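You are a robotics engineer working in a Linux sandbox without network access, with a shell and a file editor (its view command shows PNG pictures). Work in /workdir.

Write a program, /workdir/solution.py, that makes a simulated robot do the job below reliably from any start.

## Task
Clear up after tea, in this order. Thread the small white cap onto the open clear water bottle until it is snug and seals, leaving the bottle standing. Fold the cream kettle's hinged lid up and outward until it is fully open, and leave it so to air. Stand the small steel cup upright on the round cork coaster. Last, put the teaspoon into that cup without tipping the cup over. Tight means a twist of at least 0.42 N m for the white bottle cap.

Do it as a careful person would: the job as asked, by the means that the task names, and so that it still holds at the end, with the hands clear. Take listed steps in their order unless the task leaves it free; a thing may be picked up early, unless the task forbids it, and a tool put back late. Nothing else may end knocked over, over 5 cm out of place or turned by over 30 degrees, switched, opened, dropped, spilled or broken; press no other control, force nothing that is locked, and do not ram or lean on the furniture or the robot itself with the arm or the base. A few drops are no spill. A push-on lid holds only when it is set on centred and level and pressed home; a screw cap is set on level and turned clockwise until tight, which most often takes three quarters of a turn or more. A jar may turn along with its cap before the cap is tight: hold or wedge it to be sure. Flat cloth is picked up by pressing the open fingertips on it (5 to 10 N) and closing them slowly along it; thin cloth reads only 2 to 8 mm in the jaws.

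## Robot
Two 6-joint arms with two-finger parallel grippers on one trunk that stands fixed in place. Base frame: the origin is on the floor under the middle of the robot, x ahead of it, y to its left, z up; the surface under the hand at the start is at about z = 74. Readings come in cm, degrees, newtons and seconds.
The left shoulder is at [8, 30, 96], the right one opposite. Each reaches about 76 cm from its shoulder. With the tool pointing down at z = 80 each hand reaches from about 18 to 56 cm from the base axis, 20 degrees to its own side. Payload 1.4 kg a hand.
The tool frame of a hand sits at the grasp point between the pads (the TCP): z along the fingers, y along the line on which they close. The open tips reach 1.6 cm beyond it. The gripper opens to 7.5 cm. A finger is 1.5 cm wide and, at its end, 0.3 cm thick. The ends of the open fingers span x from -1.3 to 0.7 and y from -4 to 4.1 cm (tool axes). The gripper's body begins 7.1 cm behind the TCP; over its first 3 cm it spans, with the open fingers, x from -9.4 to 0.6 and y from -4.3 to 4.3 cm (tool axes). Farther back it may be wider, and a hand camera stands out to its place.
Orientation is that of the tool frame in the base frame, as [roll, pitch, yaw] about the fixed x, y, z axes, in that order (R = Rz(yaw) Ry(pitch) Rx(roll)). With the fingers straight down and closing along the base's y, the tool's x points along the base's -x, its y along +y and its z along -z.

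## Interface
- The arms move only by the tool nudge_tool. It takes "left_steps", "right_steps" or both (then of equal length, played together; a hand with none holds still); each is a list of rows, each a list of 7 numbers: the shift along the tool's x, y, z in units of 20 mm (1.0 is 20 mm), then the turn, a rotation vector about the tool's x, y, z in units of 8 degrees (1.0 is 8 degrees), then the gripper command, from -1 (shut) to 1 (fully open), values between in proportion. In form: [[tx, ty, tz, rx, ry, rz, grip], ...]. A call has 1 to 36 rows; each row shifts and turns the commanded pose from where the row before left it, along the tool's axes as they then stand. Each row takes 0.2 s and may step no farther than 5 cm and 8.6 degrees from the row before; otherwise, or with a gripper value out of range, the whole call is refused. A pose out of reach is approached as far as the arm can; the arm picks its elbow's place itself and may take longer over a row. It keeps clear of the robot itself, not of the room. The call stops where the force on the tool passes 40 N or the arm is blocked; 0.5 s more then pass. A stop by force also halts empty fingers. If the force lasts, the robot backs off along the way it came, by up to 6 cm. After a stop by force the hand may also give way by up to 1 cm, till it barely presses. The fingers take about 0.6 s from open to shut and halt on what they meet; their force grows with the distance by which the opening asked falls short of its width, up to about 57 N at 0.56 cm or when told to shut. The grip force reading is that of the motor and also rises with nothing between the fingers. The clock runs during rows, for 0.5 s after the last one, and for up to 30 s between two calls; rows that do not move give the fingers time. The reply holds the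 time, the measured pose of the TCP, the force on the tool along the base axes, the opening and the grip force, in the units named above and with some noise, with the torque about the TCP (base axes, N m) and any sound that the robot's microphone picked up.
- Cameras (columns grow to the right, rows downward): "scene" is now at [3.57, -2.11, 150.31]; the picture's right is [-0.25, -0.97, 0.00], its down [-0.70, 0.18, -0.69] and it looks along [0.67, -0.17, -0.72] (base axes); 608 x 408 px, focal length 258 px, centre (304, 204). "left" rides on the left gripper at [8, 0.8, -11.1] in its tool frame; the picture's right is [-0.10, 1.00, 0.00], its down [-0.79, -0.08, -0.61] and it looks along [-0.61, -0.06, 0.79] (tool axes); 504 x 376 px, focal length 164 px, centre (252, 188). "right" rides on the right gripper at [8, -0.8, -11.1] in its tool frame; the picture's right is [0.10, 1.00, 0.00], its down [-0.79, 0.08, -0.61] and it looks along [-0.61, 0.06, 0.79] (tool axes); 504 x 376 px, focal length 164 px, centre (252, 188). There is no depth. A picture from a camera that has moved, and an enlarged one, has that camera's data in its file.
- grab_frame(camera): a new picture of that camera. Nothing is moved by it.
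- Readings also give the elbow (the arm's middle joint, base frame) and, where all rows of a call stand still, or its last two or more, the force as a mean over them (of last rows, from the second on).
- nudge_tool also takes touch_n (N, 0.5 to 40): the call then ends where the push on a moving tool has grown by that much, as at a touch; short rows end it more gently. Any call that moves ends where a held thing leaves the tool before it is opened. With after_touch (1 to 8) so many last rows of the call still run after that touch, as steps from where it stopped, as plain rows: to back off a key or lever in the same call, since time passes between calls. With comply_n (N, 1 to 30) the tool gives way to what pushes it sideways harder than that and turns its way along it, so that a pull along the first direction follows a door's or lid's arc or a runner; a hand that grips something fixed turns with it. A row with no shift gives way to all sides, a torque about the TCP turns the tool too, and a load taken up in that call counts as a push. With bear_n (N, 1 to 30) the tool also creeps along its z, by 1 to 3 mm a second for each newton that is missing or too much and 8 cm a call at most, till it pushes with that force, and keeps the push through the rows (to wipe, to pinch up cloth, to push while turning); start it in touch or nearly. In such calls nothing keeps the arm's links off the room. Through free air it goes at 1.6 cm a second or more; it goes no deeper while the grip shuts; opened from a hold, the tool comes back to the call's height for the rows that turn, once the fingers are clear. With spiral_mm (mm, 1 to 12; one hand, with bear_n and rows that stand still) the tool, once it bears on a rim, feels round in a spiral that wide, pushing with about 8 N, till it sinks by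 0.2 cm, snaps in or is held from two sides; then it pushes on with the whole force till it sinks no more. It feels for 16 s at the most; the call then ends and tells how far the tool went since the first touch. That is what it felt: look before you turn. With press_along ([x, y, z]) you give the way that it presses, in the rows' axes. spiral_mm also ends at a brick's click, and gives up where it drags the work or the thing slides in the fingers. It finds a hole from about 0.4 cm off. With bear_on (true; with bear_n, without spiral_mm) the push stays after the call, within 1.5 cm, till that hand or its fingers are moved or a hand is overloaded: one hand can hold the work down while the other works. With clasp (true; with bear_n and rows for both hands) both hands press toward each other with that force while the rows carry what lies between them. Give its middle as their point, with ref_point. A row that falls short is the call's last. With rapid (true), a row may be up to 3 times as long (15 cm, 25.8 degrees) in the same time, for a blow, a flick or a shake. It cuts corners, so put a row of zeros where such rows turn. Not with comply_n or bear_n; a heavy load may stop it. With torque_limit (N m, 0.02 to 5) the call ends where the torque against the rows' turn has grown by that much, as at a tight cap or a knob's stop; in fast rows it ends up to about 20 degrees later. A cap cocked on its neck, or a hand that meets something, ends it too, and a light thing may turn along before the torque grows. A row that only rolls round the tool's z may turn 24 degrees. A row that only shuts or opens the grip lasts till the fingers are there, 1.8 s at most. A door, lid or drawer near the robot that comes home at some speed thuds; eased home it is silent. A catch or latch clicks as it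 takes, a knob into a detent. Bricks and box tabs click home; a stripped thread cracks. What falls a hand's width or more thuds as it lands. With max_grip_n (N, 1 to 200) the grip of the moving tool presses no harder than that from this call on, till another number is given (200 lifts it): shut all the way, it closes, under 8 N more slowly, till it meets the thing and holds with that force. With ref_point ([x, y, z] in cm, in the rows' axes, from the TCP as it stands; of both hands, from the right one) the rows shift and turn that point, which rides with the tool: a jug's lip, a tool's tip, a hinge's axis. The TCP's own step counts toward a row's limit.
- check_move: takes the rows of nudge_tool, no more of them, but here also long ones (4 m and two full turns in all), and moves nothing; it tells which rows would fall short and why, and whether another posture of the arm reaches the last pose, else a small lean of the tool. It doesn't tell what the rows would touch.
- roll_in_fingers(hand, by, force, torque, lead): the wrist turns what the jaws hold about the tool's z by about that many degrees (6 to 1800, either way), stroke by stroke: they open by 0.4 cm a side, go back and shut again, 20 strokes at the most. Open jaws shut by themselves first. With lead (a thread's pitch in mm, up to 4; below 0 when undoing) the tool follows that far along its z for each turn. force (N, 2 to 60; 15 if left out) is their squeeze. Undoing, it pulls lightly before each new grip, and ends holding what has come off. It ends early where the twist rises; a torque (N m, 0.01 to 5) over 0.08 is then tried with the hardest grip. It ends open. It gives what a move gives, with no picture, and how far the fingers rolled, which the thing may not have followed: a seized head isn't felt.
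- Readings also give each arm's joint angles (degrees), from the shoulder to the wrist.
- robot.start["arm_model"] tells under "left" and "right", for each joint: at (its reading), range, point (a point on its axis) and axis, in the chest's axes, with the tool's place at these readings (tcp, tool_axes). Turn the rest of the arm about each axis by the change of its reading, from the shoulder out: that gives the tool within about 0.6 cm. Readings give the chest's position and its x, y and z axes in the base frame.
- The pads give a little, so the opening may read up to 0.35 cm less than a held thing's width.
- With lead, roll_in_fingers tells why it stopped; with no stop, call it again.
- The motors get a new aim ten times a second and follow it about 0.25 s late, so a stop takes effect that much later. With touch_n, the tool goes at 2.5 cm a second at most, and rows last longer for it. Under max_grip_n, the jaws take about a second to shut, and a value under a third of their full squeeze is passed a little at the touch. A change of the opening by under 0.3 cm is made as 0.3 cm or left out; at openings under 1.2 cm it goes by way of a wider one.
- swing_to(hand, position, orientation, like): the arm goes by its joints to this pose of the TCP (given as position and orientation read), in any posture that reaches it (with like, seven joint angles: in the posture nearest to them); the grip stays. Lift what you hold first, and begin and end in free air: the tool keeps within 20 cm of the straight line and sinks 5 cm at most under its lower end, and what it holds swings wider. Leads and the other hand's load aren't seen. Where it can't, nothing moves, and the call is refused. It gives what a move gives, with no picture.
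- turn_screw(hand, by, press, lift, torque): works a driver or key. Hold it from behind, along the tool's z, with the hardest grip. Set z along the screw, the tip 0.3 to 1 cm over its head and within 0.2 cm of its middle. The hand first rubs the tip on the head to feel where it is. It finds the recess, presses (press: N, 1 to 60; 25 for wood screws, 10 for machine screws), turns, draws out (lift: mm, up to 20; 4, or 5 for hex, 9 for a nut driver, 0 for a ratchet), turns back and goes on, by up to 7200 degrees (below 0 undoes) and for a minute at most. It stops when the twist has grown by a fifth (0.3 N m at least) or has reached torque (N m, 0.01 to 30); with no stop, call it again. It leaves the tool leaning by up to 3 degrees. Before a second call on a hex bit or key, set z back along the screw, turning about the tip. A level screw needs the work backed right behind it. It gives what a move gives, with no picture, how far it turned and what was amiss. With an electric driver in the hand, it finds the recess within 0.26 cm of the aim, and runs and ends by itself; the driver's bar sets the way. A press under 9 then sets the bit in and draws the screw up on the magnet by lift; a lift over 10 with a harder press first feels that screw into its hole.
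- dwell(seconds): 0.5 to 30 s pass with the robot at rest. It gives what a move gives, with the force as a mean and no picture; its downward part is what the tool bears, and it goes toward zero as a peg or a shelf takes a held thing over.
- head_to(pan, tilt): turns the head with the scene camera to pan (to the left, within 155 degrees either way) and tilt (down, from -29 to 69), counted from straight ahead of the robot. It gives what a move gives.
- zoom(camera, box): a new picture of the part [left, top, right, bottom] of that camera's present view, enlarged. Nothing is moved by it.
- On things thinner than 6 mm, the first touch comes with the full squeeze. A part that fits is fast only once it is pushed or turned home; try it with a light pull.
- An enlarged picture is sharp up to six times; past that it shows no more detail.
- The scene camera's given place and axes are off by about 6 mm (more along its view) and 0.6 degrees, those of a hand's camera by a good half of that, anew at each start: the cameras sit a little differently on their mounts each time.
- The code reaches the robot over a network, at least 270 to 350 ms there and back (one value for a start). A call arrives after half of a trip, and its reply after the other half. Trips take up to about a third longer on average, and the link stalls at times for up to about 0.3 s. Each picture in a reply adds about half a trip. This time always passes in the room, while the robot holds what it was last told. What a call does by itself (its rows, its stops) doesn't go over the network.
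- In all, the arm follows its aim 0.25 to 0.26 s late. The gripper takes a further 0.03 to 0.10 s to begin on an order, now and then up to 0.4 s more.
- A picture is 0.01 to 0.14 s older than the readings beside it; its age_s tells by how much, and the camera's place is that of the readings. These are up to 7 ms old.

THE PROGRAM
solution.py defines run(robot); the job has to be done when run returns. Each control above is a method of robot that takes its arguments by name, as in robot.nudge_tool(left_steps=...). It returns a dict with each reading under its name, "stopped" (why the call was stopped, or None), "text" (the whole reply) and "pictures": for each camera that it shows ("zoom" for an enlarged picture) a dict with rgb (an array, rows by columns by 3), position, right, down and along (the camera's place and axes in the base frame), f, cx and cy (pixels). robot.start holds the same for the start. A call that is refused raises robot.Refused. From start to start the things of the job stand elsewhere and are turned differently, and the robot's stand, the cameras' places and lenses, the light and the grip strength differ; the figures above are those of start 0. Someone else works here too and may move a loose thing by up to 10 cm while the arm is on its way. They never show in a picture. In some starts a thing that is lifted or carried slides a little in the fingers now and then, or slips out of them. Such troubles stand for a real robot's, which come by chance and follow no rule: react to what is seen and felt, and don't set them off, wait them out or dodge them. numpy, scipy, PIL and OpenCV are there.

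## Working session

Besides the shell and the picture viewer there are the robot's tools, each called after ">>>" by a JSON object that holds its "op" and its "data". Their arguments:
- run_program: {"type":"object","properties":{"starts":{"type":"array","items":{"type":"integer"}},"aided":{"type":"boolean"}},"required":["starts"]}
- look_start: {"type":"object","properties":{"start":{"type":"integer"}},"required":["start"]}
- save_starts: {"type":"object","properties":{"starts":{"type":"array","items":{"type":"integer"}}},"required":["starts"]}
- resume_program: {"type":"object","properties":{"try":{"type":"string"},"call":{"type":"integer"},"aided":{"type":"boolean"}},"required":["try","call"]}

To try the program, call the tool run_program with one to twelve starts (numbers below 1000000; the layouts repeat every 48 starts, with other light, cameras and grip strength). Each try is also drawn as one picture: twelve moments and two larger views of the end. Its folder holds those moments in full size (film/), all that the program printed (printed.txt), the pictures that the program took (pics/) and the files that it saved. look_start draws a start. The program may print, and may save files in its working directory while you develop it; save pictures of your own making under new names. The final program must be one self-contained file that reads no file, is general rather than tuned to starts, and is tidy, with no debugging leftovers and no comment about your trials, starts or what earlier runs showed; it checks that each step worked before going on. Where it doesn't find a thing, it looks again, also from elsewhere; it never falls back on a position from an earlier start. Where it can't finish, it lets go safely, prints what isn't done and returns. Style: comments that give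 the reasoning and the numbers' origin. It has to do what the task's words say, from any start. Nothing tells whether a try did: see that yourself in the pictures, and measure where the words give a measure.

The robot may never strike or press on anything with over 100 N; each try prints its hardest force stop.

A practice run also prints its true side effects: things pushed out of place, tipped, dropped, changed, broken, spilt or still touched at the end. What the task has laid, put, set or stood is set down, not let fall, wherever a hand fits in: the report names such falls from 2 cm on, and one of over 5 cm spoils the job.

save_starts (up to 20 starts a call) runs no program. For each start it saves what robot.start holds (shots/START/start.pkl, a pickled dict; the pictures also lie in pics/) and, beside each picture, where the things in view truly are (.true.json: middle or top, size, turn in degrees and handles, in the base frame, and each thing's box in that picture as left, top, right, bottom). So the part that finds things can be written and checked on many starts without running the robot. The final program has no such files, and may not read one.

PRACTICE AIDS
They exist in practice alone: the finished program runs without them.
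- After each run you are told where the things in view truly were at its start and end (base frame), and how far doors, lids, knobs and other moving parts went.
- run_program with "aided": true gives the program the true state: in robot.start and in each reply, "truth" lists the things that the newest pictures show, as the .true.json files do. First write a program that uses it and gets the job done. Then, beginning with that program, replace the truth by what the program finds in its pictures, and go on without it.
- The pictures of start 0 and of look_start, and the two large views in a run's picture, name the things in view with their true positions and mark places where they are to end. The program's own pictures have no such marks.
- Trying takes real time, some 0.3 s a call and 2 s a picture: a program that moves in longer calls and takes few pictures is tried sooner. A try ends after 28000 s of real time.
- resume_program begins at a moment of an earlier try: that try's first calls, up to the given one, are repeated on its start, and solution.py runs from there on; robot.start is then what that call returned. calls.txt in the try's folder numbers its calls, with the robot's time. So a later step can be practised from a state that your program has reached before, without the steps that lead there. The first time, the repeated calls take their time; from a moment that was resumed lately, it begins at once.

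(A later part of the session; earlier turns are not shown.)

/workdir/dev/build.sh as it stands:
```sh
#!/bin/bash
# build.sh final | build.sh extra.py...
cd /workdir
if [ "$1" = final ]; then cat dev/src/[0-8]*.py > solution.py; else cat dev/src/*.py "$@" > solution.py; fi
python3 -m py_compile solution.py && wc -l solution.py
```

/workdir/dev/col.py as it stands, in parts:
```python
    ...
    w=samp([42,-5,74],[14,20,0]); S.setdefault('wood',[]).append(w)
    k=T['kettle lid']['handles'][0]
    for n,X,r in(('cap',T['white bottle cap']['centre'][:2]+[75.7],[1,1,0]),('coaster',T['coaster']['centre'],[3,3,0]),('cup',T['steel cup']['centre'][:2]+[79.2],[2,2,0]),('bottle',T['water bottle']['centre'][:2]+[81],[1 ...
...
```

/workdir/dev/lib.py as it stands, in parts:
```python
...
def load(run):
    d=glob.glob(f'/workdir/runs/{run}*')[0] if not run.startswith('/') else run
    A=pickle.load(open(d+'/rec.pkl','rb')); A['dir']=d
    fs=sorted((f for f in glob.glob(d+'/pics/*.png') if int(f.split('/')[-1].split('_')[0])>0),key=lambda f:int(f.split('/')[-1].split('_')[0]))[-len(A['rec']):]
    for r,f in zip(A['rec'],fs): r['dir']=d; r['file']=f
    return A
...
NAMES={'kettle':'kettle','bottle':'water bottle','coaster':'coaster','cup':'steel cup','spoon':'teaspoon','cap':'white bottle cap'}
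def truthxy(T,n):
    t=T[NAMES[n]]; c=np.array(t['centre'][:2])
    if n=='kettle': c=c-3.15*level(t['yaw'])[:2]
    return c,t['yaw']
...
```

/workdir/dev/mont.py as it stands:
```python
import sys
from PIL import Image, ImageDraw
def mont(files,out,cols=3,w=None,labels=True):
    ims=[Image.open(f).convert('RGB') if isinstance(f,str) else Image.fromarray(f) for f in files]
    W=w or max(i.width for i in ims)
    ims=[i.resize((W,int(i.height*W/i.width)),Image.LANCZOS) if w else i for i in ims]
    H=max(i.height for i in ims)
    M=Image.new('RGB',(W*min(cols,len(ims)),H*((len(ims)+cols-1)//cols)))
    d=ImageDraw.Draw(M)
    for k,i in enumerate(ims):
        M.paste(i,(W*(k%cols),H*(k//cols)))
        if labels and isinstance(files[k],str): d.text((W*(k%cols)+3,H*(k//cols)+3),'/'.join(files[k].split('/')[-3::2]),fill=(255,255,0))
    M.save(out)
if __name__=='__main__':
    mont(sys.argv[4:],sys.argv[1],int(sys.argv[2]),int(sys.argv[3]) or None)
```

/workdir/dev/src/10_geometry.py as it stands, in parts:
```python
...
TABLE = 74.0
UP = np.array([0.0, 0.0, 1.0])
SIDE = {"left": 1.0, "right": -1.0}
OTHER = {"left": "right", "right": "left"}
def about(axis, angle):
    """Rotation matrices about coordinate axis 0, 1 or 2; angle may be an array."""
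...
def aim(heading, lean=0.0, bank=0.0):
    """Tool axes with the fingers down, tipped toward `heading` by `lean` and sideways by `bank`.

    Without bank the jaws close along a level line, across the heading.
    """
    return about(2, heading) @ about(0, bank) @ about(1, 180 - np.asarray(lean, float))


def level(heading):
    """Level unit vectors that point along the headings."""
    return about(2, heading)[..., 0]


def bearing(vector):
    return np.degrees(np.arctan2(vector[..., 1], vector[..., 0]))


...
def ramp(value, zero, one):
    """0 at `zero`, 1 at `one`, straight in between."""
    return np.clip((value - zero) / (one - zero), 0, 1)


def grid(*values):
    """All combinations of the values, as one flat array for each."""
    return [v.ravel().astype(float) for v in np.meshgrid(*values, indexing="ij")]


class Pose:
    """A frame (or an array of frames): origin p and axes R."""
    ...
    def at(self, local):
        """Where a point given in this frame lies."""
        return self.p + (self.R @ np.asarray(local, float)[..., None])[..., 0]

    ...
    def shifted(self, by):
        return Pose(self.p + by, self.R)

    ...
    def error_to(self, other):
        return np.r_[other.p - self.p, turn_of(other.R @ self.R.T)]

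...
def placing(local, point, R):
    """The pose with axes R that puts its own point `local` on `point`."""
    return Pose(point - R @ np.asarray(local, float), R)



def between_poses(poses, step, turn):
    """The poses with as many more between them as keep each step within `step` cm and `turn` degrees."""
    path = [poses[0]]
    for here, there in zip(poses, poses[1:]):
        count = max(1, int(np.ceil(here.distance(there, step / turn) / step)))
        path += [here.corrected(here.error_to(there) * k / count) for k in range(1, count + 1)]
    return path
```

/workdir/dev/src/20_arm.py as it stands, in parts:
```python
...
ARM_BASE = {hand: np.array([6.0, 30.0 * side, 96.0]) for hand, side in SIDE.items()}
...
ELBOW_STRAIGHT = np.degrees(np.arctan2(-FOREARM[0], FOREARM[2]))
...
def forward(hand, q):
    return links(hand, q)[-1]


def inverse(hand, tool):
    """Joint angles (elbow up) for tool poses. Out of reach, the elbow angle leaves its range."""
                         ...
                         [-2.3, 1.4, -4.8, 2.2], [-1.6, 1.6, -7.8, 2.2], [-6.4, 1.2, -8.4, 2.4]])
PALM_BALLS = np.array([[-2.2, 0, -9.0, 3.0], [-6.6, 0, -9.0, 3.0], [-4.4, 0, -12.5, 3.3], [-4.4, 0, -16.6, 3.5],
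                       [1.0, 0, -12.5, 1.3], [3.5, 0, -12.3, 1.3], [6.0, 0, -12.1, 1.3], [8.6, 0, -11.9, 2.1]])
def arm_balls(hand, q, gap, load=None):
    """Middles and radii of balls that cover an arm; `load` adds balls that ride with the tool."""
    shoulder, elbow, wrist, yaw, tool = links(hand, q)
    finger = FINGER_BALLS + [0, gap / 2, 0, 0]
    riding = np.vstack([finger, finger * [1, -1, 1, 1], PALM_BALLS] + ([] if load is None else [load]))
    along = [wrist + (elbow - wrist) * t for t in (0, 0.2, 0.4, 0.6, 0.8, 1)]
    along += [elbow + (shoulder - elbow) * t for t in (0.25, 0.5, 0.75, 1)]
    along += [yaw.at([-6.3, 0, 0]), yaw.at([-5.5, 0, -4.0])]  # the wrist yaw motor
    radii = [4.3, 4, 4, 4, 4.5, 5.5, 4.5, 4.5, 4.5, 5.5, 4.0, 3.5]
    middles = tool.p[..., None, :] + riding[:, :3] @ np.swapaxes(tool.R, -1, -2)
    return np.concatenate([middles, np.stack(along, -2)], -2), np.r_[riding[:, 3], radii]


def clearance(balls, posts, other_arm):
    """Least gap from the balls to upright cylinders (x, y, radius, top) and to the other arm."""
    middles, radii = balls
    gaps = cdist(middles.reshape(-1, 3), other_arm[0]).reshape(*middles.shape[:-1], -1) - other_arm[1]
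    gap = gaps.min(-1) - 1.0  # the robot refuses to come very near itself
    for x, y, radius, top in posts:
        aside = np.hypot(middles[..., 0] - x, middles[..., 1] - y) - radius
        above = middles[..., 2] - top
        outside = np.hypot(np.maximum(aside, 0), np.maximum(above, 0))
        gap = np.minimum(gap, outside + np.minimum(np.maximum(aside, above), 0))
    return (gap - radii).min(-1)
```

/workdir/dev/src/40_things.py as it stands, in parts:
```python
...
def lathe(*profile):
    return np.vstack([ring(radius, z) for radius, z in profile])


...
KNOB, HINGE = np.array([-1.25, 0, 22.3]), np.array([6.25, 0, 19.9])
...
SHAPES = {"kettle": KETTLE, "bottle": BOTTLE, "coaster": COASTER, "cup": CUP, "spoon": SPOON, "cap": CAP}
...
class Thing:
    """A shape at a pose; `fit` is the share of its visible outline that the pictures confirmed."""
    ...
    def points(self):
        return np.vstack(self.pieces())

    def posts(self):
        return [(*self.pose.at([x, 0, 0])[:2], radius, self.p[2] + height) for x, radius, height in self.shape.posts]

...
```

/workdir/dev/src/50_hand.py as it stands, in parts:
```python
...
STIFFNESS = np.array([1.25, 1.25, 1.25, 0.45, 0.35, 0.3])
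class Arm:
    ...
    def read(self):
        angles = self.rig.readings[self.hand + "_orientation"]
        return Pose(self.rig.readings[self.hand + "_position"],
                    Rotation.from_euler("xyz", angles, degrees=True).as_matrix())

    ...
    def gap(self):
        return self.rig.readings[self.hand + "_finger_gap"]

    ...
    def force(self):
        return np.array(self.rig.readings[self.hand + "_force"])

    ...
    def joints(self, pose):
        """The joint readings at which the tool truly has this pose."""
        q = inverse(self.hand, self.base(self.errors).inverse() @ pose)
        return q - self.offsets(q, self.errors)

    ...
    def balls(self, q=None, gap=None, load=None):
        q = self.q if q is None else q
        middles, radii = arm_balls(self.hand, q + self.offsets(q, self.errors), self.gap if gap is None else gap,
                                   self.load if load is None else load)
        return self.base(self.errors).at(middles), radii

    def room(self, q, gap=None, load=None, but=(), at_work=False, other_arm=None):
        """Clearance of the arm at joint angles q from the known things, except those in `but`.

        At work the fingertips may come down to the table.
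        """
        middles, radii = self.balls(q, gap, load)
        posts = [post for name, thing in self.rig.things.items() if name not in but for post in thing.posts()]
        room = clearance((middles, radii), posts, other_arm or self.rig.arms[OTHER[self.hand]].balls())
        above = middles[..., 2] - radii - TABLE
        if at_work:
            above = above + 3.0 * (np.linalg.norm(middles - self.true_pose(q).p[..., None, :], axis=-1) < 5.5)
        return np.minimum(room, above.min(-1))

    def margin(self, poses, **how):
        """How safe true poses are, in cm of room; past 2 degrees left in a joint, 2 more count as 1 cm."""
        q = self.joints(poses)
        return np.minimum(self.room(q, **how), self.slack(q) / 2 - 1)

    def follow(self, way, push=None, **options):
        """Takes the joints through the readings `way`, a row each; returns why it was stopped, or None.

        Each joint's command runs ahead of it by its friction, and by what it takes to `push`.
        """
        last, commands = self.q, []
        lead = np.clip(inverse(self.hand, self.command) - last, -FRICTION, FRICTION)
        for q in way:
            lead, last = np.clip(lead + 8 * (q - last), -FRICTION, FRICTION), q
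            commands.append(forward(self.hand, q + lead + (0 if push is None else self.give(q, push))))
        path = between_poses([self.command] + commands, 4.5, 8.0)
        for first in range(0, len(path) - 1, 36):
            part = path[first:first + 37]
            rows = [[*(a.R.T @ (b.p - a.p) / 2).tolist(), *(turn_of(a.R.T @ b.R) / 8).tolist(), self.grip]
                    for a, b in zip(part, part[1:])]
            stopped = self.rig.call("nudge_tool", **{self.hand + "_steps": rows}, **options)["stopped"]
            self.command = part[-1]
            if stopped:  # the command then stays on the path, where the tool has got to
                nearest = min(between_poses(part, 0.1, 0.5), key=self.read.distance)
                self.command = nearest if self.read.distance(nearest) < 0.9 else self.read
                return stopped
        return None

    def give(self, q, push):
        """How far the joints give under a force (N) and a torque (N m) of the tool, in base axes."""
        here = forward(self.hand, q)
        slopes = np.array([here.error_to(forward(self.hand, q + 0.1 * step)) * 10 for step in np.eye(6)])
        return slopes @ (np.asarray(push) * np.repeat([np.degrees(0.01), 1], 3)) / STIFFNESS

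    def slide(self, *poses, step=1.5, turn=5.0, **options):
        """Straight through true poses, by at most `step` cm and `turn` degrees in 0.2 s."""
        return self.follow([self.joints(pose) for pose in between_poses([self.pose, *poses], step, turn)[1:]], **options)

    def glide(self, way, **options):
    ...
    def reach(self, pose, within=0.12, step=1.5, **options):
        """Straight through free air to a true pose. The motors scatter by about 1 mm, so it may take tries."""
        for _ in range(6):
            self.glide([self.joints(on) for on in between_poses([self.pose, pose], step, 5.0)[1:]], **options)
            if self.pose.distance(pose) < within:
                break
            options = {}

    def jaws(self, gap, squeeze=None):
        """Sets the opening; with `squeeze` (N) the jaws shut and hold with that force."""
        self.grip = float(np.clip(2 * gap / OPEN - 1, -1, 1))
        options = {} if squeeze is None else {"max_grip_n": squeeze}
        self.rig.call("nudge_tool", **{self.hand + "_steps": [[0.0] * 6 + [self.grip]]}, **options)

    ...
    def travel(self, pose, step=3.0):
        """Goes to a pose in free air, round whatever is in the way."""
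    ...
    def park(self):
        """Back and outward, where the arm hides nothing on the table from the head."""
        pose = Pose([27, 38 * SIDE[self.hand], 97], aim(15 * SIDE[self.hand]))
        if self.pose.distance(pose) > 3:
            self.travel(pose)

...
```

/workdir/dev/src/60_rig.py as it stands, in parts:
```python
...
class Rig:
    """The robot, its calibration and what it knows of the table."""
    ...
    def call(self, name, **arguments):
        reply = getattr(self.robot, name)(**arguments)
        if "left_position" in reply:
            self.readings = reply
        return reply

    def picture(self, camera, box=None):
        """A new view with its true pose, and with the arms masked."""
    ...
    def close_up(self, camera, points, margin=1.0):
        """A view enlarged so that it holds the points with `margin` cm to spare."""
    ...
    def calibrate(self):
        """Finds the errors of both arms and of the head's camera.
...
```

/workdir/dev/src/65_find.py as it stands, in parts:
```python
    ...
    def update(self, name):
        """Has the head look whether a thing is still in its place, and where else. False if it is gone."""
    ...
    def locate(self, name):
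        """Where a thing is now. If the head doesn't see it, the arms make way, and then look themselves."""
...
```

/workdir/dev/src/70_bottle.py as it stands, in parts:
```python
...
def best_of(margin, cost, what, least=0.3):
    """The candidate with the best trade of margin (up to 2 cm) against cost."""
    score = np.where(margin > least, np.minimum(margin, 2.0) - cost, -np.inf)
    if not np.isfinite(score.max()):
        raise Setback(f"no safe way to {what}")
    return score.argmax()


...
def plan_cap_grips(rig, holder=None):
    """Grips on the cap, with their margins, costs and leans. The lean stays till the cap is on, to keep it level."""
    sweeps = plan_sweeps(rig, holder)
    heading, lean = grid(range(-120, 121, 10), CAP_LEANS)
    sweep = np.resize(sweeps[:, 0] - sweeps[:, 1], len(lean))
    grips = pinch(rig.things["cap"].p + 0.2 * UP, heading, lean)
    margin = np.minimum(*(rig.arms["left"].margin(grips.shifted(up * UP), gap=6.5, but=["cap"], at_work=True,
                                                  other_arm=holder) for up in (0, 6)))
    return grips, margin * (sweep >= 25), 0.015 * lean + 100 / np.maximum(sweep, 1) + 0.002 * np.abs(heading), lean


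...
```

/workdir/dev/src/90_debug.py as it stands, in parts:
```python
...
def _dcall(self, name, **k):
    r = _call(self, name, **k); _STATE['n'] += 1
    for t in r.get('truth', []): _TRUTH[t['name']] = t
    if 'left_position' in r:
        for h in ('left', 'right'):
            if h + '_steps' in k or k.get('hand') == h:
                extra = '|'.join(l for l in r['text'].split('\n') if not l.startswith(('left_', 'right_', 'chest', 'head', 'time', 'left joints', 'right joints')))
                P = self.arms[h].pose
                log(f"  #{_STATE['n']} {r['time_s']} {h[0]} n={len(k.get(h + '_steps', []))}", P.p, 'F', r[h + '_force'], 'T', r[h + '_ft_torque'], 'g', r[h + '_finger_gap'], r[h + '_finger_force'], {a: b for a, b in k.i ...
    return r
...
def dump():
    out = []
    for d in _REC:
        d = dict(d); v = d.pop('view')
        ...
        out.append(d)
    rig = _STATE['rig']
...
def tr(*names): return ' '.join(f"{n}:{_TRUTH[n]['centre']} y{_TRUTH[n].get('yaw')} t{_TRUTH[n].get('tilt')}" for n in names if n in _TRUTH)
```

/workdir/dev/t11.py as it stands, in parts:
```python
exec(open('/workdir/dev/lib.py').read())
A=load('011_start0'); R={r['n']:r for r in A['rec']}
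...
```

View /workdir/dev/v.png

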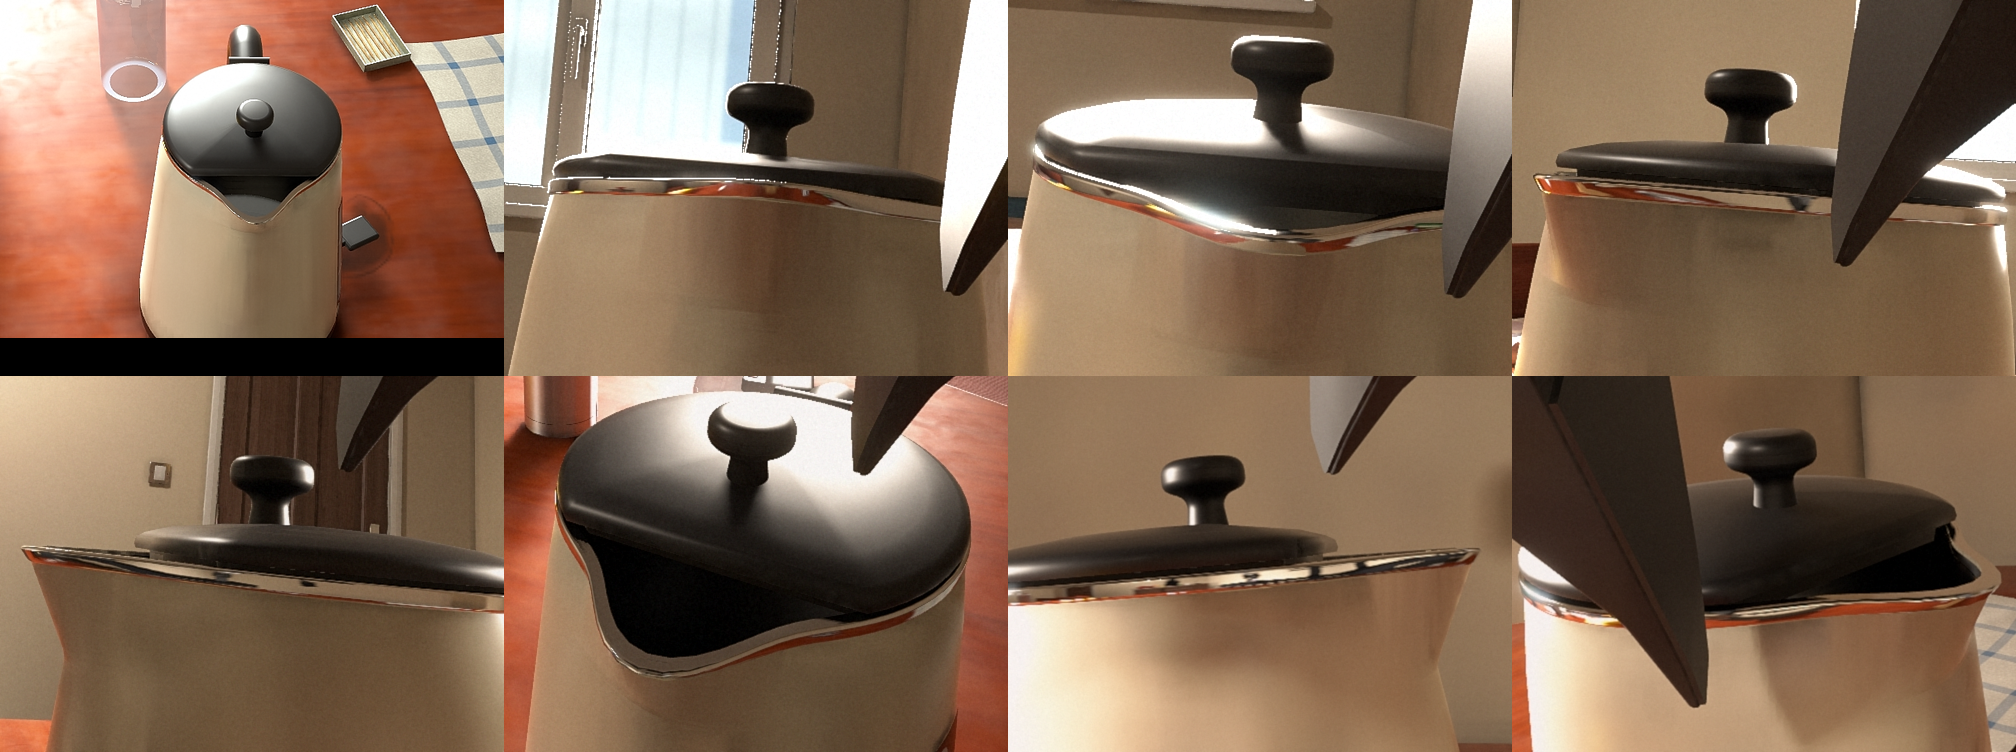

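```bash
cd /workdir
python3 - <<'E'
p='/workdir/dev/src/50_hand.py'; s=open(p).read()
a=s.index("    def room(self"); b=s.index("    def margin(self")
s=s[:a]+'''    def room(self, q, gap=None, load=None, but=(), touch=(), other_arm=None):
        """Clearance of the arm at joint angles q from the table, the other arm and the known things.

        Things named in `but` don't count; those in `touch`, and the "table", don't count for the fingers.
        """
        middles, radii = self.balls(q, gap, load)
        is_finger = np.arange(len(radii)) < FINGER_COUNT
        gaps = {name: gap_to_posts(middles, thing.posts()) for name, thing in self.rig.things.items() if name not in but}
        gaps["table"] = middles[..., 2] - TABLE
        gaps["arm"] = gap_to_balls(middles, *(other_arm or self.rig.arms[OTHER[self.hand]].balls()))
        return np.min([gap - radii + 3.0 * is_finger * (name in touch) for name, gap in gaps.items()], 0).min(-1)

'''+s[b:]
a=s.index("        path = between_poses([self.command] + commands, 4.5, 8.0)")
s=s[:a]+'''        return self.send(commands, **options)

    def send(self, commands, **options):
        """Plays commanded poses as rows; returns why it was stopped, or None."""
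        longer = 3 if options.get("rapid") else 1
        path = between_poses([self.command] + commands, 4.7 * longer, 8.2 * longer)
'''+s[a+len("        path = between_poses([self.command] + commands, 4.5, 8.0)\n"):]
s=s.replace('''        return slopes @ (np.asarray(push) * np.repeat([np.degrees(0.01), 1], 3)) / STIFFNESS
''','''        return slopes @ (np.asarray(push) * np.repeat([np.degrees(0.01), 1], 3)) / STIFFNESS

    def pushing(self, q, force):
        """The command that makes the tool, held at joint angles q, push with this force."""
        return forward(self.hand, q + self.give(q, np.r_[force, 0, 0, 0]))
''')
open(p,'w').write(s)
p='/workdir/dev/src/20_arm.py'; s=open(p).read()
s=s.replace('''    riding = np.vstack([finger, finger * [1, -1, 1, 1], PALM_BALLS] + ([] if load is None else [load]))
''','''    fingers = np.stack([finger, finger * [1, -1, 1, 1]], 1).reshape(-1, 4)
    riding = np.vstack([fingers, PALM_BALLS] + ([] if load is None else [load]))
''')
s=s.replace('''PALM_BALLS =''','''FINGER_COUNT = 8  # the first so many of an arm's balls are the fingers proper
PALM_BALLS =''',1)
a=s.index("def clearance(")
s=s[:a]+'''def gap_to_posts(points, posts):
    """Distance from each point to the nearest of some upright cylinders (x, y, radius, top)."""
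    x, y, radius, top = np.transpose(posts)
    aside = np.hypot(points[..., :1] - x, points[..., 1:2] - y) - radius
    above = points[..., 2:] - top
    return (np.hypot(np.maximum(aside, 0), np.maximum(above, 0)) + np.minimum(np.maximum(aside, above), 0)).min(-1)


def gap_to_balls(points, middles, radii):
    """Distance from each point to an arm, less 1 cm: the robot refuses to come very near itself."""
    return (cdist(points.reshape(-1, 3), middles) - radii).min(-1).reshape(points.shape[:-1]) - 1.0
'''
open(p,'w').write(s)
p='/workdir/dev/src/70_bottle.py'; s=open(p).read()
s=s.replace("at_work=True,\n                                                  other_arm=holder)","touch=[\"table\"],\n                                                  other_arm=holder)")
open(p,'w').write(s)
E
grep -n "at_work" dev/src/*.py
cat > dev/src/75_kettle.py <<'E'


# ---------------------------------------------------------------------------- step 2: the kettle

LID_OPEN = 82.0
RIM = 19.6  # the height of the spout's rim
LOWER_FACE, TIP_TOP = np.array([0.65, 0, 0.3]), np.array([-0.8, 0, 1.6])  # on the shut fingers, in tool axes


def lid_frame(kettle, angle):
    """The lid's frame, with its origin on the hinge."""
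    return kettle.pose @ Pose(HINGE, about(1, angle))


def on_knob(kettle, heading, lean, angle=0.0):
    """The grip on the knob at a lid angle. The knob pivots between the pads, so the hand keeps its lean."""
    lid = lid_frame(kettle, angle)
    return placing([-0.1, 0, 0.6], lid.at(KNOB - HINGE + 0.15 * UP), lid.R @ aim(heading, lean) @ about(1, -angle))


def on_spout(kettle, side, heading, lean):
    """Shut fingers that lie across the rim of the spout's left or right wall, clear of the lid."""
    return kettle.pose @ placing(LOWER_FACE, [-6.9, 1.7 * side, RIM], aim(heading, lean))


def under_lid(kettle, side, heading, lean, depth):
    """Shut fingers that reach in over the rim, `depth` past the lid's front edge."""
    return kettle.pose @ placing(TIP_TOP, [-3.6, 2.6 * side, RIM + 2.3] + depth * level(heading), aim(heading, lean))


def on_underside(kettle, side, heading, lean, angle):
    """Shut fingers whose tips touch the lid's underside at a lid angle."""
    return placing(TIP_TOP, lid_frame(kettle, angle).at([-7.0, 1.5 * side, -0.2]), kettle.pose.R @ aim(heading, lean))


def plan_lid(rig):
    """The hand that works the lid, and heading and lean for each of the two hands' parts."""
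    kettle = rig.things["kettle"]
    arm = min(rig.arms.values(), key=lambda arm: np.linalg.norm(kettle.p - ARM_BASE[arm.hand]))
    helper, side = rig.arms[OTHER[arm.hand]], SIDE[arm.hand]
    far = (np.full((1, 3), 1e3), np.zeros(1))

    def choose(who, poses, gap, cost, other_arms, what, leans=range(58, 92, 4)):
        heading, lean = grid(-SIDE[who.hand] * np.arange(-20, 76, 5.0), leans)
        margin = np.min([who.margin(pose, gap=gap, touch=["kettle"], other_arm=other) + 0
                         for pose in poses(heading, lean) for other in other_arms], 0)
        k = best_of(margin, cost(heading, lean), what, least=-2)
        log(what, who.hand, heading[k], lean[k], margin[k].round(2))
        return heading[k], lean[k]

    knob = choose(arm, lambda h, l: [on_knob(kettle, h, l, a) for a in (0, 30)], 5.0,
                  lambda h, l: 0.03 * l + 0.02 * np.abs(h + 35 * side), [far], "take the knob")
    holding = [arm.balls(arm.joints(on_knob(kettle, *knob, a)), gap=2.3) for a in (0, 28)]
    press = choose(helper, lambda h, l: [on_spout(kettle, -side, h, l)], 0.0,
                   lambda h, l: 0.02 * np.abs(l - 78) + 0.01 * np.abs(h - 45 * side), holding[:1], "press")
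    prop = choose(helper, lambda h, l: [under_lid(kettle, -side, h, l, d) for d in (-2, 2)], 0.0,
                  lambda h, l: 0.03 * np.abs(l - 86) + 0.01 * np.abs(h - 40 * side), holding[1:], "prop")
    propping = helper.balls(helper.joints(under_lid(kettle, -side, *prop, 2)), gap=0)
    choose(arm, lambda h, l: [under_lid(kettle, side, h, l, 2)], 0.0, lambda h, l: 0 * l, [propping], "enter")
    push = choose(arm, lambda h, l: [under_lid(kettle, side, h, l, 2)] + [on_underside(kettle, side, h, l, a) for a in (50, 90)],
                  0.0, lambda h, l: 0.03 * np.abs(l - 82) + 0.01 * np.abs(h + 25 * side), [far], "push")
    return arm, helper, knob, press, prop, push
E
cat > dev/fake.py <<'E'
"""a rig without a robot, with the things where they truly are"""
exec(open('/workdir/dev/lib.py').read())
def truth_of(s):
    T={}
    for f in glob.glob(f'/workdir/shots/{s}/pics/*.true.json'):
        J=json.load(open(f)); T.update({t['name']:t for t in (J if isinstance(J,list) else J['things'])})
    return T
def put(rig,hand,pose,gap=7.5):
    rig.readings[hand+'_position']=pose.p; rig.readings[hand+'_orientation']=Rotation.from_matrix(pose.R).as_euler('xyz',degrees=True); rig.readings[hand+'_finger_gap']=gap
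def fake(s):
    class R: start=pickle.load(open(f'/workdir/shots/{s}/start.pkl','rb'))
    rig=Rig(R); T=truth_of(s)
    for n in SHAPES:
        if NAMES[n] in T:
            c,y=truthxy(T,n); rig.things[n]=Thing(SHAPES[n],Pose([*c,TABLE],about(2,y)),1,1)
    for h in SIDE: put(rig,h,Pose([27,38*SIDE[h],97],aim(15*SIDE[h])))
    return rig
E
cat > dev/t12.py <<'E'
exec(open('/workdir/dev/fake.py').read())
def log(*a): print(*a[:1],*a[2:],end=' | ')
for s in (0,1,3,4,6,12,13,18,20,28,35):
    rig=fake(s); print(s,end=': ')
    try: print(plan_lid(rig)[0].hand)
    except Setback as e: print(e)
E
python3 dev/t12.py
```

```text
0: take the knob 35.0 58.0 3.62 | press -65.0 86.0 1.88 | prop -55.0 86.0 2.1 | enter 15.0 58.0 1.19 | push 30.0 82.0 2.27 | right
1: take the knob -35.0 58.0 3.62 | press 45.0 78.0 1.83 | prop 40.0 86.0 2.75 | enter -15.0 58.0 1.37 | push -30.0 82.0 2.27 | left
3: take the knob -35.0 58.0 3.62 | press 45.0 78.0 1.83 | prop 40.0 86.0 2.75 | enter -15.0 58.0 1.37 | push -30.0 82.0 2.27 | left
4: take the knob -35.0 58.0 3.62 | press 45.0 78.0 1.83 | prop 40.0 86.0 2.75 | enter -15.0 58.0 1.37 | push -30.0 82.0 2.27 | left
6: take the knob 35.0 66.0 3.62 | press -45.0 78.0 1.56 | prop -40.0 86.0 2.75 | enter 15.0 58.0 1.37 | push 30.0 82.0 2.27 | right
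12: take the knob -35.0 58.0 3.62 | press 45.0 78.0 1.83 | prop 40.0 86.0 2.75 | enter -15.0 58.0 1.37 | push -30.0 82.0 2.27 | left
13: take the knob 35.0 66.0 3.62 | press -45.0 78.0 1.56 | prop -40.0 86.0 2.61 | enter 15.0 58.0 1.37 | push 30.0 82.0 2.27 | right
18: take the knob 35.0 66.0 3.62 | press -45.0 78.0 1.56 | prop -40.0 86.0 2.75 | enter 15.0 58.0 1.37 | push 30.0 82.0 2.27 | right
20: take the knob 35.0 58.0 3.62 | press -10.0 90.0 1.82 | prop -70.0 86.0 2.56 | enter 20.0 58.0 1.06 | push 30.0 82.0 2.27 | right
28: take the knob 35.0 58.0 3.62 | press -45.0 78.0 1.83 | prop -40.0 86.0 2.75 | enter 15.0 58.0 1.37 | push 30.0 82.0 2.27 | right
35: take the knob 35.0 58.0 3.62 | press -45.0 78.0 1.83 | prop -40.0 86.0 2.75 | enter 15.0 58.0 1.37 | push 30.0 82.0 2.27 | right
```

```bash
cd /workdir; python3 - <<'E'
p='/workdir/dev/src/75_kettle.py'; s=open(p).read()
a=s.index("        margin = np.min([who.margin"); b=s.index("        log(what")
s=s[:a]+'''        way = poses(heading, lean)
        margin = np.min([who.margin(pose, gap=gap, touch=["kettle"], other_arm=other)
                         for pose in way for other in other_arms], 0)
        stretch = np.max([ramp(who.joints(pose)[:, 2], ELBOW_STRAIGHT + 35, ELBOW_STRAIGHT) for pose in way], 0)
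        k = best_of(margin, cost(heading, lean) + 2 * stretch, what)
'''+s[b:]
s=s.replace('''    choose(arm, lambda h, l: [under_lid(kettle, side, h, l, 2)], 0.0, lambda h, l: 0 * l, [propping], "enter")
''','').replace('''np.abs(h + 25 * side), [far], "push")''','''np.abs(h + 25 * side), [far], "push", range(78, 92, 4))''')
s=s.replace('''    propping = helper.balls(helper.joints(under_lid(kettle, -side, *prop, 2)), gap=0)
''','')
open(p,'w').write(s)
E
cat > dev/e9.py <<'E'
def run(robot):
    rig=Rig(robot)
    try:
        rig.calibrate()
        for n in ('kettle','bottle','cup'): t=rig.locate(n)
        k=rig.things['kettle']; log('kettle',k.p,bearing(k.pose.R[:,0]),_TRUTH['kettle']['yaw'])
        arm,helper,knob,press,prop,push=plan_lid(rig); side=SIDE[arm.hand]
        pts=k.pose.at(lathe((8,0),(7,31)))
        def see(t,scene=False):
            rig.picture(helper.hand); r=rig.call('dwell',seconds=0.5)
            if scene: rig.close_up('scene',pts,1)
            log('>>',t,_TRUTH['kettle lid']['now'],tr('kettle'),k.pose.inverse().at(arm.pose.p),r[arm.hand+'_force'],k.pose.inverse().at(helper.pose.at(LOWER_FACE)),r[helper.hand+'_force'],r[arm.hand+'_finger_gap'])
            for a in (arm,helper):
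                here=forward(a.hand,a.q); S=np.array([here.error_to(forward(a.hand,a.q+0.1*s))*10 for s in np.eye(6)])
                log('tau',a.hand,(S@(np.r_[r[a.hand+'_force'],r[a.hand+'_ft_torque']]*np.repeat([np.degrees(0.01),1],3))).tolist(),(inverse(a.hand,a.command)-a.q).tolist())
            return _TRUTH['kettle lid']['now'],_TRUTH['kettle']
        g=on_knob(k,*knob); s=on_spout(k,-side,*press)
        arm.jaws(5); arm.travel(g.shifted(-4*g.R[:,2]+1*UP)); arm.reach(g,step=0.6,within=0.25); arm.jaws(0,squeeze=40)
        helper.jaws(0); helper.travel(s.shifted(-4*s.R[:,2]+1.5*UP)); helper.reach(s.shifted(0.6*UP),step=0.6,within=0.25); see('ready',True)
        q,qs=arm.joints(g),helper.joints(s); P0=0
        for F in np.arange(8,33,2.0):
            P=0.8*F; helper.send([helper.pushing(qs,-f*UP) for f in np.linspace(P0,P,int((P-P0)/1.5)+2)[1:]]); P0=P
            why=arm.send([arm.pushing(q,f*UP) for f in (0.4*F,0.75*F,F,0.45*F)]+[forward(arm.hand,arm.joints(on_knob(k,*knob,18)))],rapid=True)
            if why: log('STOP',why)
            a,t=see(F)
            if a>3 or t['tilt']>4: break
        helper.send([helper.pushing(qs,-f*UP) for f in np.linspace(P0,0,6)[1:]]); helper.slide(s.shifted(0.8*UP)); see('eased')
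        if a>3:
            arm.slide(*[on_knob(k,*knob,b) for b in (20,24,28,32)],step=0.6); see('lifted')
            helper.reach(under_lid(k,-side,*prop,-2.5),within=0.3); helper.slide(under_lid(k,-side,*prop,2),step=0.6); see('propped',True)
            arm.jaws(5); arm.slide(arm.pose.shifted(-7*arm.pose.R[:,2]+UP),step=1); see('let go')
            arm.jaws(0); arm.reach(under_lid(k,side,*push,-3.5),within=0.3); arm.slide(under_lid(k,side,*push,2),step=0.6); see('under',True)
            helper.slide(helper.pose.shifted(-7*helper.pose.R[:,2])); see('helper out')
            b0=35
            for b in (60,68,75,82,90):
                arm.slide(*[on_underside(k,side,*push,c) for c in np.linspace(b0,b,int((b-b0)/5)+2)],step=0.6); see(f'push {b}'); b0=b
                arm.slide(arm.pose.shifted(-0.8*k.pose.R[:,0]),step=0.4); see('  back')
            arm.slide(arm.pose.shifted(-10*k.pose.R[:,0]))
        else:
            arm.jaws(5); arm.slide(arm.pose.shifted(-8*arm.pose.R[:,2]+UP)); helper.slide(helper.pose.shifted(-7*helper.pose.R[:,2]))
        arm.park(); helper.park(); see('end',True)
    finally: dump()
E
dev/build.sh dev/e9.py
```

```text
1217 solution.py
```

>>> {"op": "run_program", "data": {"starts": [28,18], "aided": true}}

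```text
start 28: the program ran to its end; ended at 199 s after 118 calls; force stops 0; side effects: none; picture: runs/021_start28/film.png
truly, at the start (base frame, cm): water bottle middle [28.4, 14.1, 82.9], turned 12.0 degrees; kettle lid middle [58.2, -4.9, 93.9], turned to -0.0 degrees (shut 0.0, open 82.0); steel cup middle [42.3, -27.9, 76.6], turned -90.0 degrees; coaster middle [41.5, -6.5, 74.3], turned 151.0 degrees; teaspoon middle [28.4, -1.0, 74.7], turned -113.0 degrees; white bottle cap middle [47.9, 21.0, 74.8], turned -180.0 degrees; kettle switch middle [63.4, -14.7, 76.2], turned to -0.0 degrees (shut 0.0, open 14.0); battery middle [60.5, -51.0, 74.5], turned 90.0 degrees; kettle middle [61.0, -5.0, 83.8], turned 0.0 degrees; battery middle [63.0, -51.0, 74.5], turned -100.0 degrees; used battery box middle [58.0, -60.5, 76.2], turned -180.0 degrees; wipe pack lid middle [74.5, 41.5, 79.0], turned to -0.0 degrees (shut 0.0, open 150.0); wet wipe pack middle [74.5, 41.5, 76.6], turned 112.0 degrees; drying cloth middle [77.9, -37.2, 74.1], its own corners [[88.5, -21.3, 74.2], [62.9, -26.3, 74.5], [67.7, -52.2, 74.1], [93.2, -47.1, 74.3]], 100% lying open
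truly, at the end (base frame, cm): water bottle middle [28.4, 14.1, 82.9], turned 12.0 degrees; kettle lid middle [58.2, -5.0, 93.9], turned to -0.0 degrees (shut 0.0, open 82.0); steel cup middle [42.3, -27.9, 76.6], turned -90.0 degrees; coaster middle [41.5, -6.5, 74.3], turned 151.0 degrees; teaspoon middle [28.4, -1.0, 74.7], turned -113.0 degrees; white bottle cap middle [47.9, 21.0, 74.8], turned -180.0 degrees; battery middle [60.5, -51.0, 74.5], turned 90.0 degrees; used battery box middle [58.0, -60.5, 76.2], turned -180.0 degrees; battery middle [63.0, -51.0, 74.5], turned -100.0 degrees
truly, parts that move: kettle lid turns from 0 (shut) to 82 (open) degrees: -0 at the start, -0 to -0 on the way, -0 at the end; kettle switch turns from 0 (shut) to 14 (open) degrees: -0 at the start, -0 to -0 on the way, 0 at the end; wipe pack lid turns from 0 (shut) to 150 (open) degrees: -0 at the start, -0 to -0 on the way, -0 at the end

start 18: the program ran to its end; ended at 199 s after 123 calls; force stops 1, the hardest at 73 N; side effects: none; picture: runs/021_start18/film.png
truly, at the start (base frame, cm): water bottle middle [54.4, 11.1, 82.9], turned -65.0 degrees; kettle lid middle [72.6, -9.9, 93.9], turned to -0.0 degrees (shut 0.0, open 82.0); steel cup middle [57.0, -30.0, 76.6], turned -120.0 degrees; coaster middle [54.2, -13.9, 74.3], turned 81.0 degrees; teaspoon middle [37.7, -5.7, 74.7], turned 166.0 degrees; white bottle cap middle [62.3, 16.0, 74.8], turned -180.0 degrees; battery middle [60.5, -56.0, 74.5], turned 90.0 degrees; wipe pack lid middle [74.5, 36.5, 79.0], turned to -0.0 degrees (shut 0.0, open 150.0); wet wipe pack middle [74.5, 36.5, 76.6], turned 112.0 degrees; battery middle [63.0, -56.0, 74.5], turned -100.0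 degrees; kettle middle [75.4, -10.0, 83.8], turned 0.0 degrees; kettle switch middle [77.8, -19.7, 76.2], turned to -0.0 degrees (shut 0.0, open 14.0); used battery box middle [58.0, -65.5, 76.2], turned -180.0 degrees; drying cloth middle [77.9, -42.2, 74.1], its own corners [[88.5, -26.3, 74.2], [62.9, -31.3, 74.5], [67.7, -57.2, 74.1], [93.2, -52.1, 74.3]], 100% lying open
truly, at the end (base frame, cm): water bottle middle [54.4, 11.1, 82.9], turned -65.0 degrees; kettle lid middle [72.7, -10.3, 93.9], turned to -0.0 degrees (shut 0.0, open 82.0); steel cup middle [57.0, -30.0, 76.6], turned -120.0 degrees; coaster middle [54.2, -13.9, 74.3], turned 81.0 degrees; teaspoon middle [37.7, -5.7, 74.7], turned 166.0 degrees; battery middle [60.5, -56.0, 74.5], turned 90.0 degrees
truly, parts that move: kettle lid turns from 0 (shut) to 82 (open) degrees: -0 at the start, -0 to 0.1 on the way, -0 at the end; wipe pack lid turns from 0 (shut) to 150 (open) degrees: -0 at the start, -0 to -0 on the way, -0 at the end; kettle switch turns from 0 (shut) to 14 (open) degrees: -0 at the start, -0 to -0 on the way, 0 at the end
```

```bash
cd /workdir; for s in 28 18; do grep -E "^(>>|take|p|kettle|STOP)" runs/021_start$s/log.txt | cut -c1-170; grep -iE "click|sound|thud|stopped|short" runs/021_start$s/log.txt | cut -c1-350; done
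```

```text
kettle [57.84 -5.06 74.  ] -0.7406981018856733 0.0
take the knob right 35.0 58.0 3.62
press left -45.0 78.0 1.82
prop left -40.0 86.0 2.75
push right 30.0 82.0 2.27
>> ready -0.0 kettle:[61.0, -5.0, 83.8] y0.0 t0 [-1.78 -0.32 22.62] [-4.2, -1.5, 0.3] [-6.79  1.79 20.3 ] [-3.3, 2.7, 0.2] 2.28
>> 8.0 0.0 kettle:[61.0, -5.0, 83.8] y0.0 t0 [-1.62 -0.6  22.92] [-4.7, 0.1, -3.4] [-6.56  1.67 19.61] [0.1, 0.4, 6.8] 2.24
>> 10.0 0.0 kettle:[61.0, -5.0, 83.8] y0.0 t0 [-1.53 -0.63 23.23] [-5.2, -0.4, -2.8] [-6.57  1.7  19.51] [0.2, -0.5, 6.9] 2.22
STOP stopped in row 5 (right hand): the held thing left the tool; the commanded pose is now the measured one
>> 12.0 -0.0 kettle:[61.0, -5.0, 83.8] y0.0 t0 [-0.55 -0.36 25.17] [-0.4, 1.2, 0.4] [-6.3   1.69 20.12] [-0.4, 0.4, 0.0] 0.0
>> 14.0 -0.0 kettle:[61.0, -5.0, 83.8] y0.0 t0 [-0.44 -0.25 25.43] [-4.6, -0.6, -0.8] [-6.42  1.72 19.75] [-1.9, 1.9, 1.9] 0.0
>> 16.0 -0.0 kettle:[61.0, -5.0, 83.8] y0.0 t0 [-0.1   0.   25.82] [0.1, 0.5, 1.6] [-6.4   1.66 19.67] [-1.8, 1.8, 4.2] 0.0
>> 18.0 -0.0 kettle:[61.0, -5.0, 83.8] y0.0 t0 [-0.35 -0.37 25.58] [0.8, 0.1, 1.1] [-6.37  1.63 19.58] [-2.6, 2.3, 5.7] 0.0
>> 20.0 -0.0 kettle:[61.0, -5.0, 83.8] y0.0 t0 [-0.46 -0.46 25.74] [-1.2, -0.1, 1.1] [-6.29  1.62 19.49] [-2.9, 3.0, 5.7] 0.0
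>> 22.0 -0.0 kettle:[61.0, -5.0, 83.8] y0.0 t0 [-0.58 -0.28 25.15] [-2.9, -1.0, -0.1] [-6.32  1.57 19.44] [-3.9, 3.3, 9.1] 0.0
>> 24.0 -0.0 kettle:[61.0, -5.0, 83.8] y0.0 t0 [-0.1  -0.47 25.35] [0.5, 0.3, 0.1] [-6.31  1.56 19.37] [-4.5, 3.8, 9.7] 0.0
>> 26.0 -0.0 kettle:[61.0, -5.0, 83.8] y0.0 t0 [-0.51 -0.67 25.21] [-0.1, 0.3, -0.7] [-6.34  1.46 19.28] [-5.9, 4.1, 12.0] 0.0
>> 28.0 -0.0 kettle:[61.0, -5.0, 83.8] y0.0 t0 [-0.58 -0.63 24.81] [-0.9, 0.1, 0.1] [-6.37  1.45 19.16] [-7.0, 5.2, 11.6] 0.0
>> 30.0 -0.0 kettle:[61.0, -5.0, 83.8] y0.0 t0 [-0.5  -0.18 24.83] [0.6, 1.0, 0.4] [-6.36  1.36 19.03] [-5.9, 5.7, 13.6] 0.0
>> 32.0 -0.0 kettle:[61.0, -5.0, 83.8] y0.0 t0 [-0.56 -0.4  24.92] [-0.2, 0.8, -0.1] [-6.36  1.3  18.94] [-9.2, 7.2, 14.6] 0.0
>> eased -0.0 kettle:[61.0, -5.0, 83.8] y0.0 t0 [-0.55 -0.41 24.93] [-0.6, 0.5, -0.2] [-5.9   1.11 28.43] [-3.3, 2.7, -0.1] 0.0
>> end -0.0 kettle:[61.0, -5.0, 83.8] y0.0 t0 [-30.36 -33.29  23.  ] [0.1, -0.9, -1.6] [-32.11  42.8   22.87] [-3.6, 0.3, -1.4] 4.99
  #62 116.2 r n=5 [57.29 -5.41 99.18] F [0.4, 0.3, -0.5] T [0.03, 0.01, 0.01] g 0.0 42.7 {'rapid': True} stopped in row 5 (right hand): the held thing left the tool; the commanded pose is now the measured one
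STOP stopped in row 5 (right hand): the held thing left the tool; the commanded pose is now the measured one
kettle [72.38 -9.05 74.  ] 0.6985928581698235 0.0
take the knob right 30.0 74.0 3.26
press left -45.0 82.0 1.09
prop left -40.0 86.0 2.75
push right 30.0 86.0 1.76
>> ready -0.0 kettle:[75.4, -10.0, 83.8] y0.0 t0 [-1.82 -0.25 22.36] [-4.4, -1.8, 1.4] [-6.81  1.74 20.22] [1.2, -0.7, 0.1] 2.29
>> 8.0 0.1 kettle:[75.4, -10.0, 83.8] y0.0 t0 [-1.7  -0.48 22.43] [-10.8, -2.4, -2.3] [-6.75  1.74 19.32] [-2.9, 0.7, 7.3] 2.26
>> 10.0 0.0 kettle:[75.4, -10.0, 83.8] y0.0 t0 [-1.66 -0.5  22.57] [-12.7, -2.8, -1.8] [-6.74  1.63 19.19] [-2.7, 0.7, 7.7] 2.26
>> 12.0 0.0 kettle:[75.4, -10.0, 83.8] y0.0 t0 [-1.6  -0.49 22.82] [-13.9, -3.8, -0.2] [-6.73  1.64 19.12] [-5.1, 2.8, 9.0] 2.26
>> 14.0 0.0 kettle:[75.4, -10.0, 83.8] y0.0 t0 [-1.63 -0.54 22.89] [-6.5, -1.1, -0.4] [-6.74  1.55 19.02] [-3.0, 2.1, 10.1] 2.26
>> 16.0 0.0 kettle:[75.5, -10.1, 83.8] y0.0 t0 [-1.55 -0.61 22.99] [-12.1, -1.9, 0.5] [-6.79  1.5  18.82] [-3.7, 2.9, 11.3] 2.24
>> 18.0 0.0 kettle:[75.5, -10.3, 83.8] y-1.0 t0 [-1.5  -0.75 23.28] [-7.9, -1.7, -1.0] [-6.73  1.48 18.69] [-2.0, 1.8, 12.8] 2.21
STOP stopped in row 4 (right hand): the held thing left the tool; the commanded pose is now the measured one
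>> 20.0 -0.0 kettle:[75.6, -10.3, 83.8] y-1.0 t0 [-2.3  -0.48 44.89] [0.3, 0.4, 0.6] [-6.59  1.53 19.68] [-7.3, 4.7, 0.0] 0.0
>> 22.0 -0.0 kettle:[75.6, -10.3, 83.8] y-1.0 t0 [-1.03 -0.76 24.15] [-5.1, -0.2, -1.3] [-6.39  1.35 19.51] [-7.6, 4.1, 2.2] 0.0
>> 24.0 -0.0 kettle:[75.6, -10.3, 83.8] y-1.0 t0 [-0.59 -0.78 23.95] [-4.4, 0.0, -0.4] [-6.26  1.17 19.45] [-6.5, 4.1, 3.7] 0.0
>> 26.0 -0.0 kettle:[75.6, -10.3, 83.8] y-1.0 t0 [-1.24 -0.31 24.27] [2.6, 0.9, 0.3] [-6.09  1.05 19.33] [-7.2, 5.1, 6.4] 0.0
>> 28.0 -0.0 kettle:[75.5, -10.3, 83.8] y-1.0 t0 [-1.46 -0.52 24.17] [-1.7, 0.0, -1.5] [-5.85  0.84 19.2 ] [-7.6, 5.1, 7.3] 0.0
>> 30.0 -0.0 kettle:[75.5, -10.3, 83.8] y-1.0 t0 [-1.17 -0.24 24.28] [-1.4, -0.9, -1.1] [-5.74  0.72 19.14] [-8.5, 4.3, 8.8] 0.0
STOP stopped in row 6 (right hand): the force on the tool passed its limit at 73 N (the readings are from after the stop); the commanded pose is now the measured one
>> 32.0 -0.0 kettle:[75.5, -10.4, 83.8] y0.0 t0 [-0.79  0.06 23.73] [0.1, -0.4, 0.0] [-5.65  0.32 19.99] [-1.5, 0.6, 0.2] 0.0
>> eased -0.0 kettle:[75.5, -10.4, 83.8] y0.0 t0 [-0.7   0.1  23.98] [0.7, 0.9, -0.3] [-19.97   8.48  51.81] [4.5, -2.5, -0.3] 0.0
>> end -0.0 kettle:[75.5, -10.4, 83.8] y0.0 t0 [-45.72 -28.46  23.1 ] [2.6, -1.2, 0.7] [-45.51  47.33  22.63] [-2.6, -0.5, -1.1] 5.04
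  #83 138.7 r n=5 [ 70.09  -9.55 118.9 ] F [-0.6, -0.3, 0.0] T [0.01, -0.02, -0.04] g 0.0 43.4 {'rapid': True} stopped in row 4 (right hand): the held thing left the tool; the commanded pose is now the measured one
STOP stopped in row 4 (right hand): the held thing left the tool; the commanded pose is now the measured one
  #107 169.5 r n=6 [71.59 -9.   97.73] F [0.5, -0.1, -0.5] T [-0.02, 0.05, 0.02] g 0.0 43.3 {'rapid': True} stops so far: 1, the hardest at 73 N|stopped in row 6 (right hand): the force on the tool passed its limit at 73 N (the readings are from after the stop); the commanded pose is now the measured one
STOP stopped in row 6 (right hand): the force on the tool passed its limit at 73 N (the readings are from after the stop); the commanded pose is now the measured one
  #111 175.6 l n=23 [ 51.75  -0.4  126.03] F [5.3, -2.8, -1.1] T [0.02, 0.0, 0.02] g 0.0 44.2  left hand out of reach, approached as far as the arm can: row 3 (row 3: joint 4 at its end (1 is at the shoulder); short by 2.1 cm and 4.0 degrees)|stops so far: 1, the hardest at 73 N
  #116 181.9 l n=12 [ 51.72  -0.36 126.08] F [4.4, -1.8, -0.1] T [0.0, 0.0, -0.01] g 0.0 43.8  left hand out of reach, approached as far as the arm can: row 1 (row 1: joint 4 at its end (1 is at the shoulder); short by 4.2 cm and 7.0 degrees)|stops so far: 1, the hardest at 73 N
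```

```bash
cd /workdir
python3 - <<'E'
exec(open('dev/lib.py').read())
ims=[]
for run,idx in (('021_start28',(0,1,2)),('021_start18',(0,3,6))):
    A=load(run); R=[r for r in A['rec'] if 'see' in r['by'] and r['cam']!='scene']
    for i in idx:
        im=np.array(Image.open(R[i]['file']).convert('RGB'))[::-1,::-1]
        ims.append(cv2.resize(im[90:240,150:350],None,fx=3,fy=3,interpolation=cv2.INTER_CUBIC))
for run in ('019_start28','019_start18','018_start4'):
    A=load(run); R=[r for r in A['rec'] if 'see' in r['by'] and r['cam']!='scene']
    im=np.array(Image.open(R[1]['file']).convert('RGB'))[::-1,::-1]
    ims.append(cv2.resize(im[130:280,150:350],None,fx=3,fy=3,interpolation=cv2.INTER_CUBIC))
mont(ims,'dev/v.png',3,600)
import ast
D={}
for run in ('021_start28','021_start18'):
    n=0
    for l in open(f'runs/{run}/log.txt'):
        if l.startswith('STOP'): break
        if l.startswith('tau'):
            h=l.split()[1]; a,b=l[l.index('['):].split('] ['); print(run[-2:],h,np.array(ast.literal_eval(a+']')),np.array(ast.literal_eval('['+b))) if h=='left' else 0
E
```

```text
28 left [ 0.03 -0.07  0.96  0.36  0.12 -0.01] [-0.39  0.62 -0.32 -0.59 -0.46 -0.47]
28 left [ 0.16 -3.63 -2.77 -1.48  0.02 -0.05] [-0.11  1.9   1.92  5.84  0.08 -0.04]
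28 left [-0.18 -3.72 -2.98 -1.58  0.08 -0.02] [-0.16  2.35  2.05  7.72  0.   -0.03]
18 left [ 0.02 -0.08 -0.28 -0.14 -0.03  0.07] [-0.17 -0.14  0.44  0.49  0.15 -0.31]
18 left [-0.75 -4.83 -2.83 -1.39  0.31 -0.13] [-0.19  2.87  2.24  4.67 -0.45  0.07]
18 left [-0.62 -5.16 -3.09 -1.55  0.24 -0.08] [-0.15  3.36  2.54  6.89 -0.63  0.1 ]
18 left [-0.42 -6.08 -3.26 -1.73  0.38 -0.13] [-0.2   4.09  3.02  8.17 -0.79  0.14]
18 left [-0.02 -6.8  -4.06 -2.08  0.21 -0.08] [-0.14  4.72  3.54  9.63 -0.85  0.23]
18 left [ 0.23 -7.6  -4.45 -2.32  0.14 -0.09] [-0.03  5.41  3.6  11.59 -0.64  0.22]
18 left [ 0.19 -8.62 -5.44 -2.78  0.12 -0.07] [-0.04  5.87  3.81 14.04 -0.67  0.12]
```

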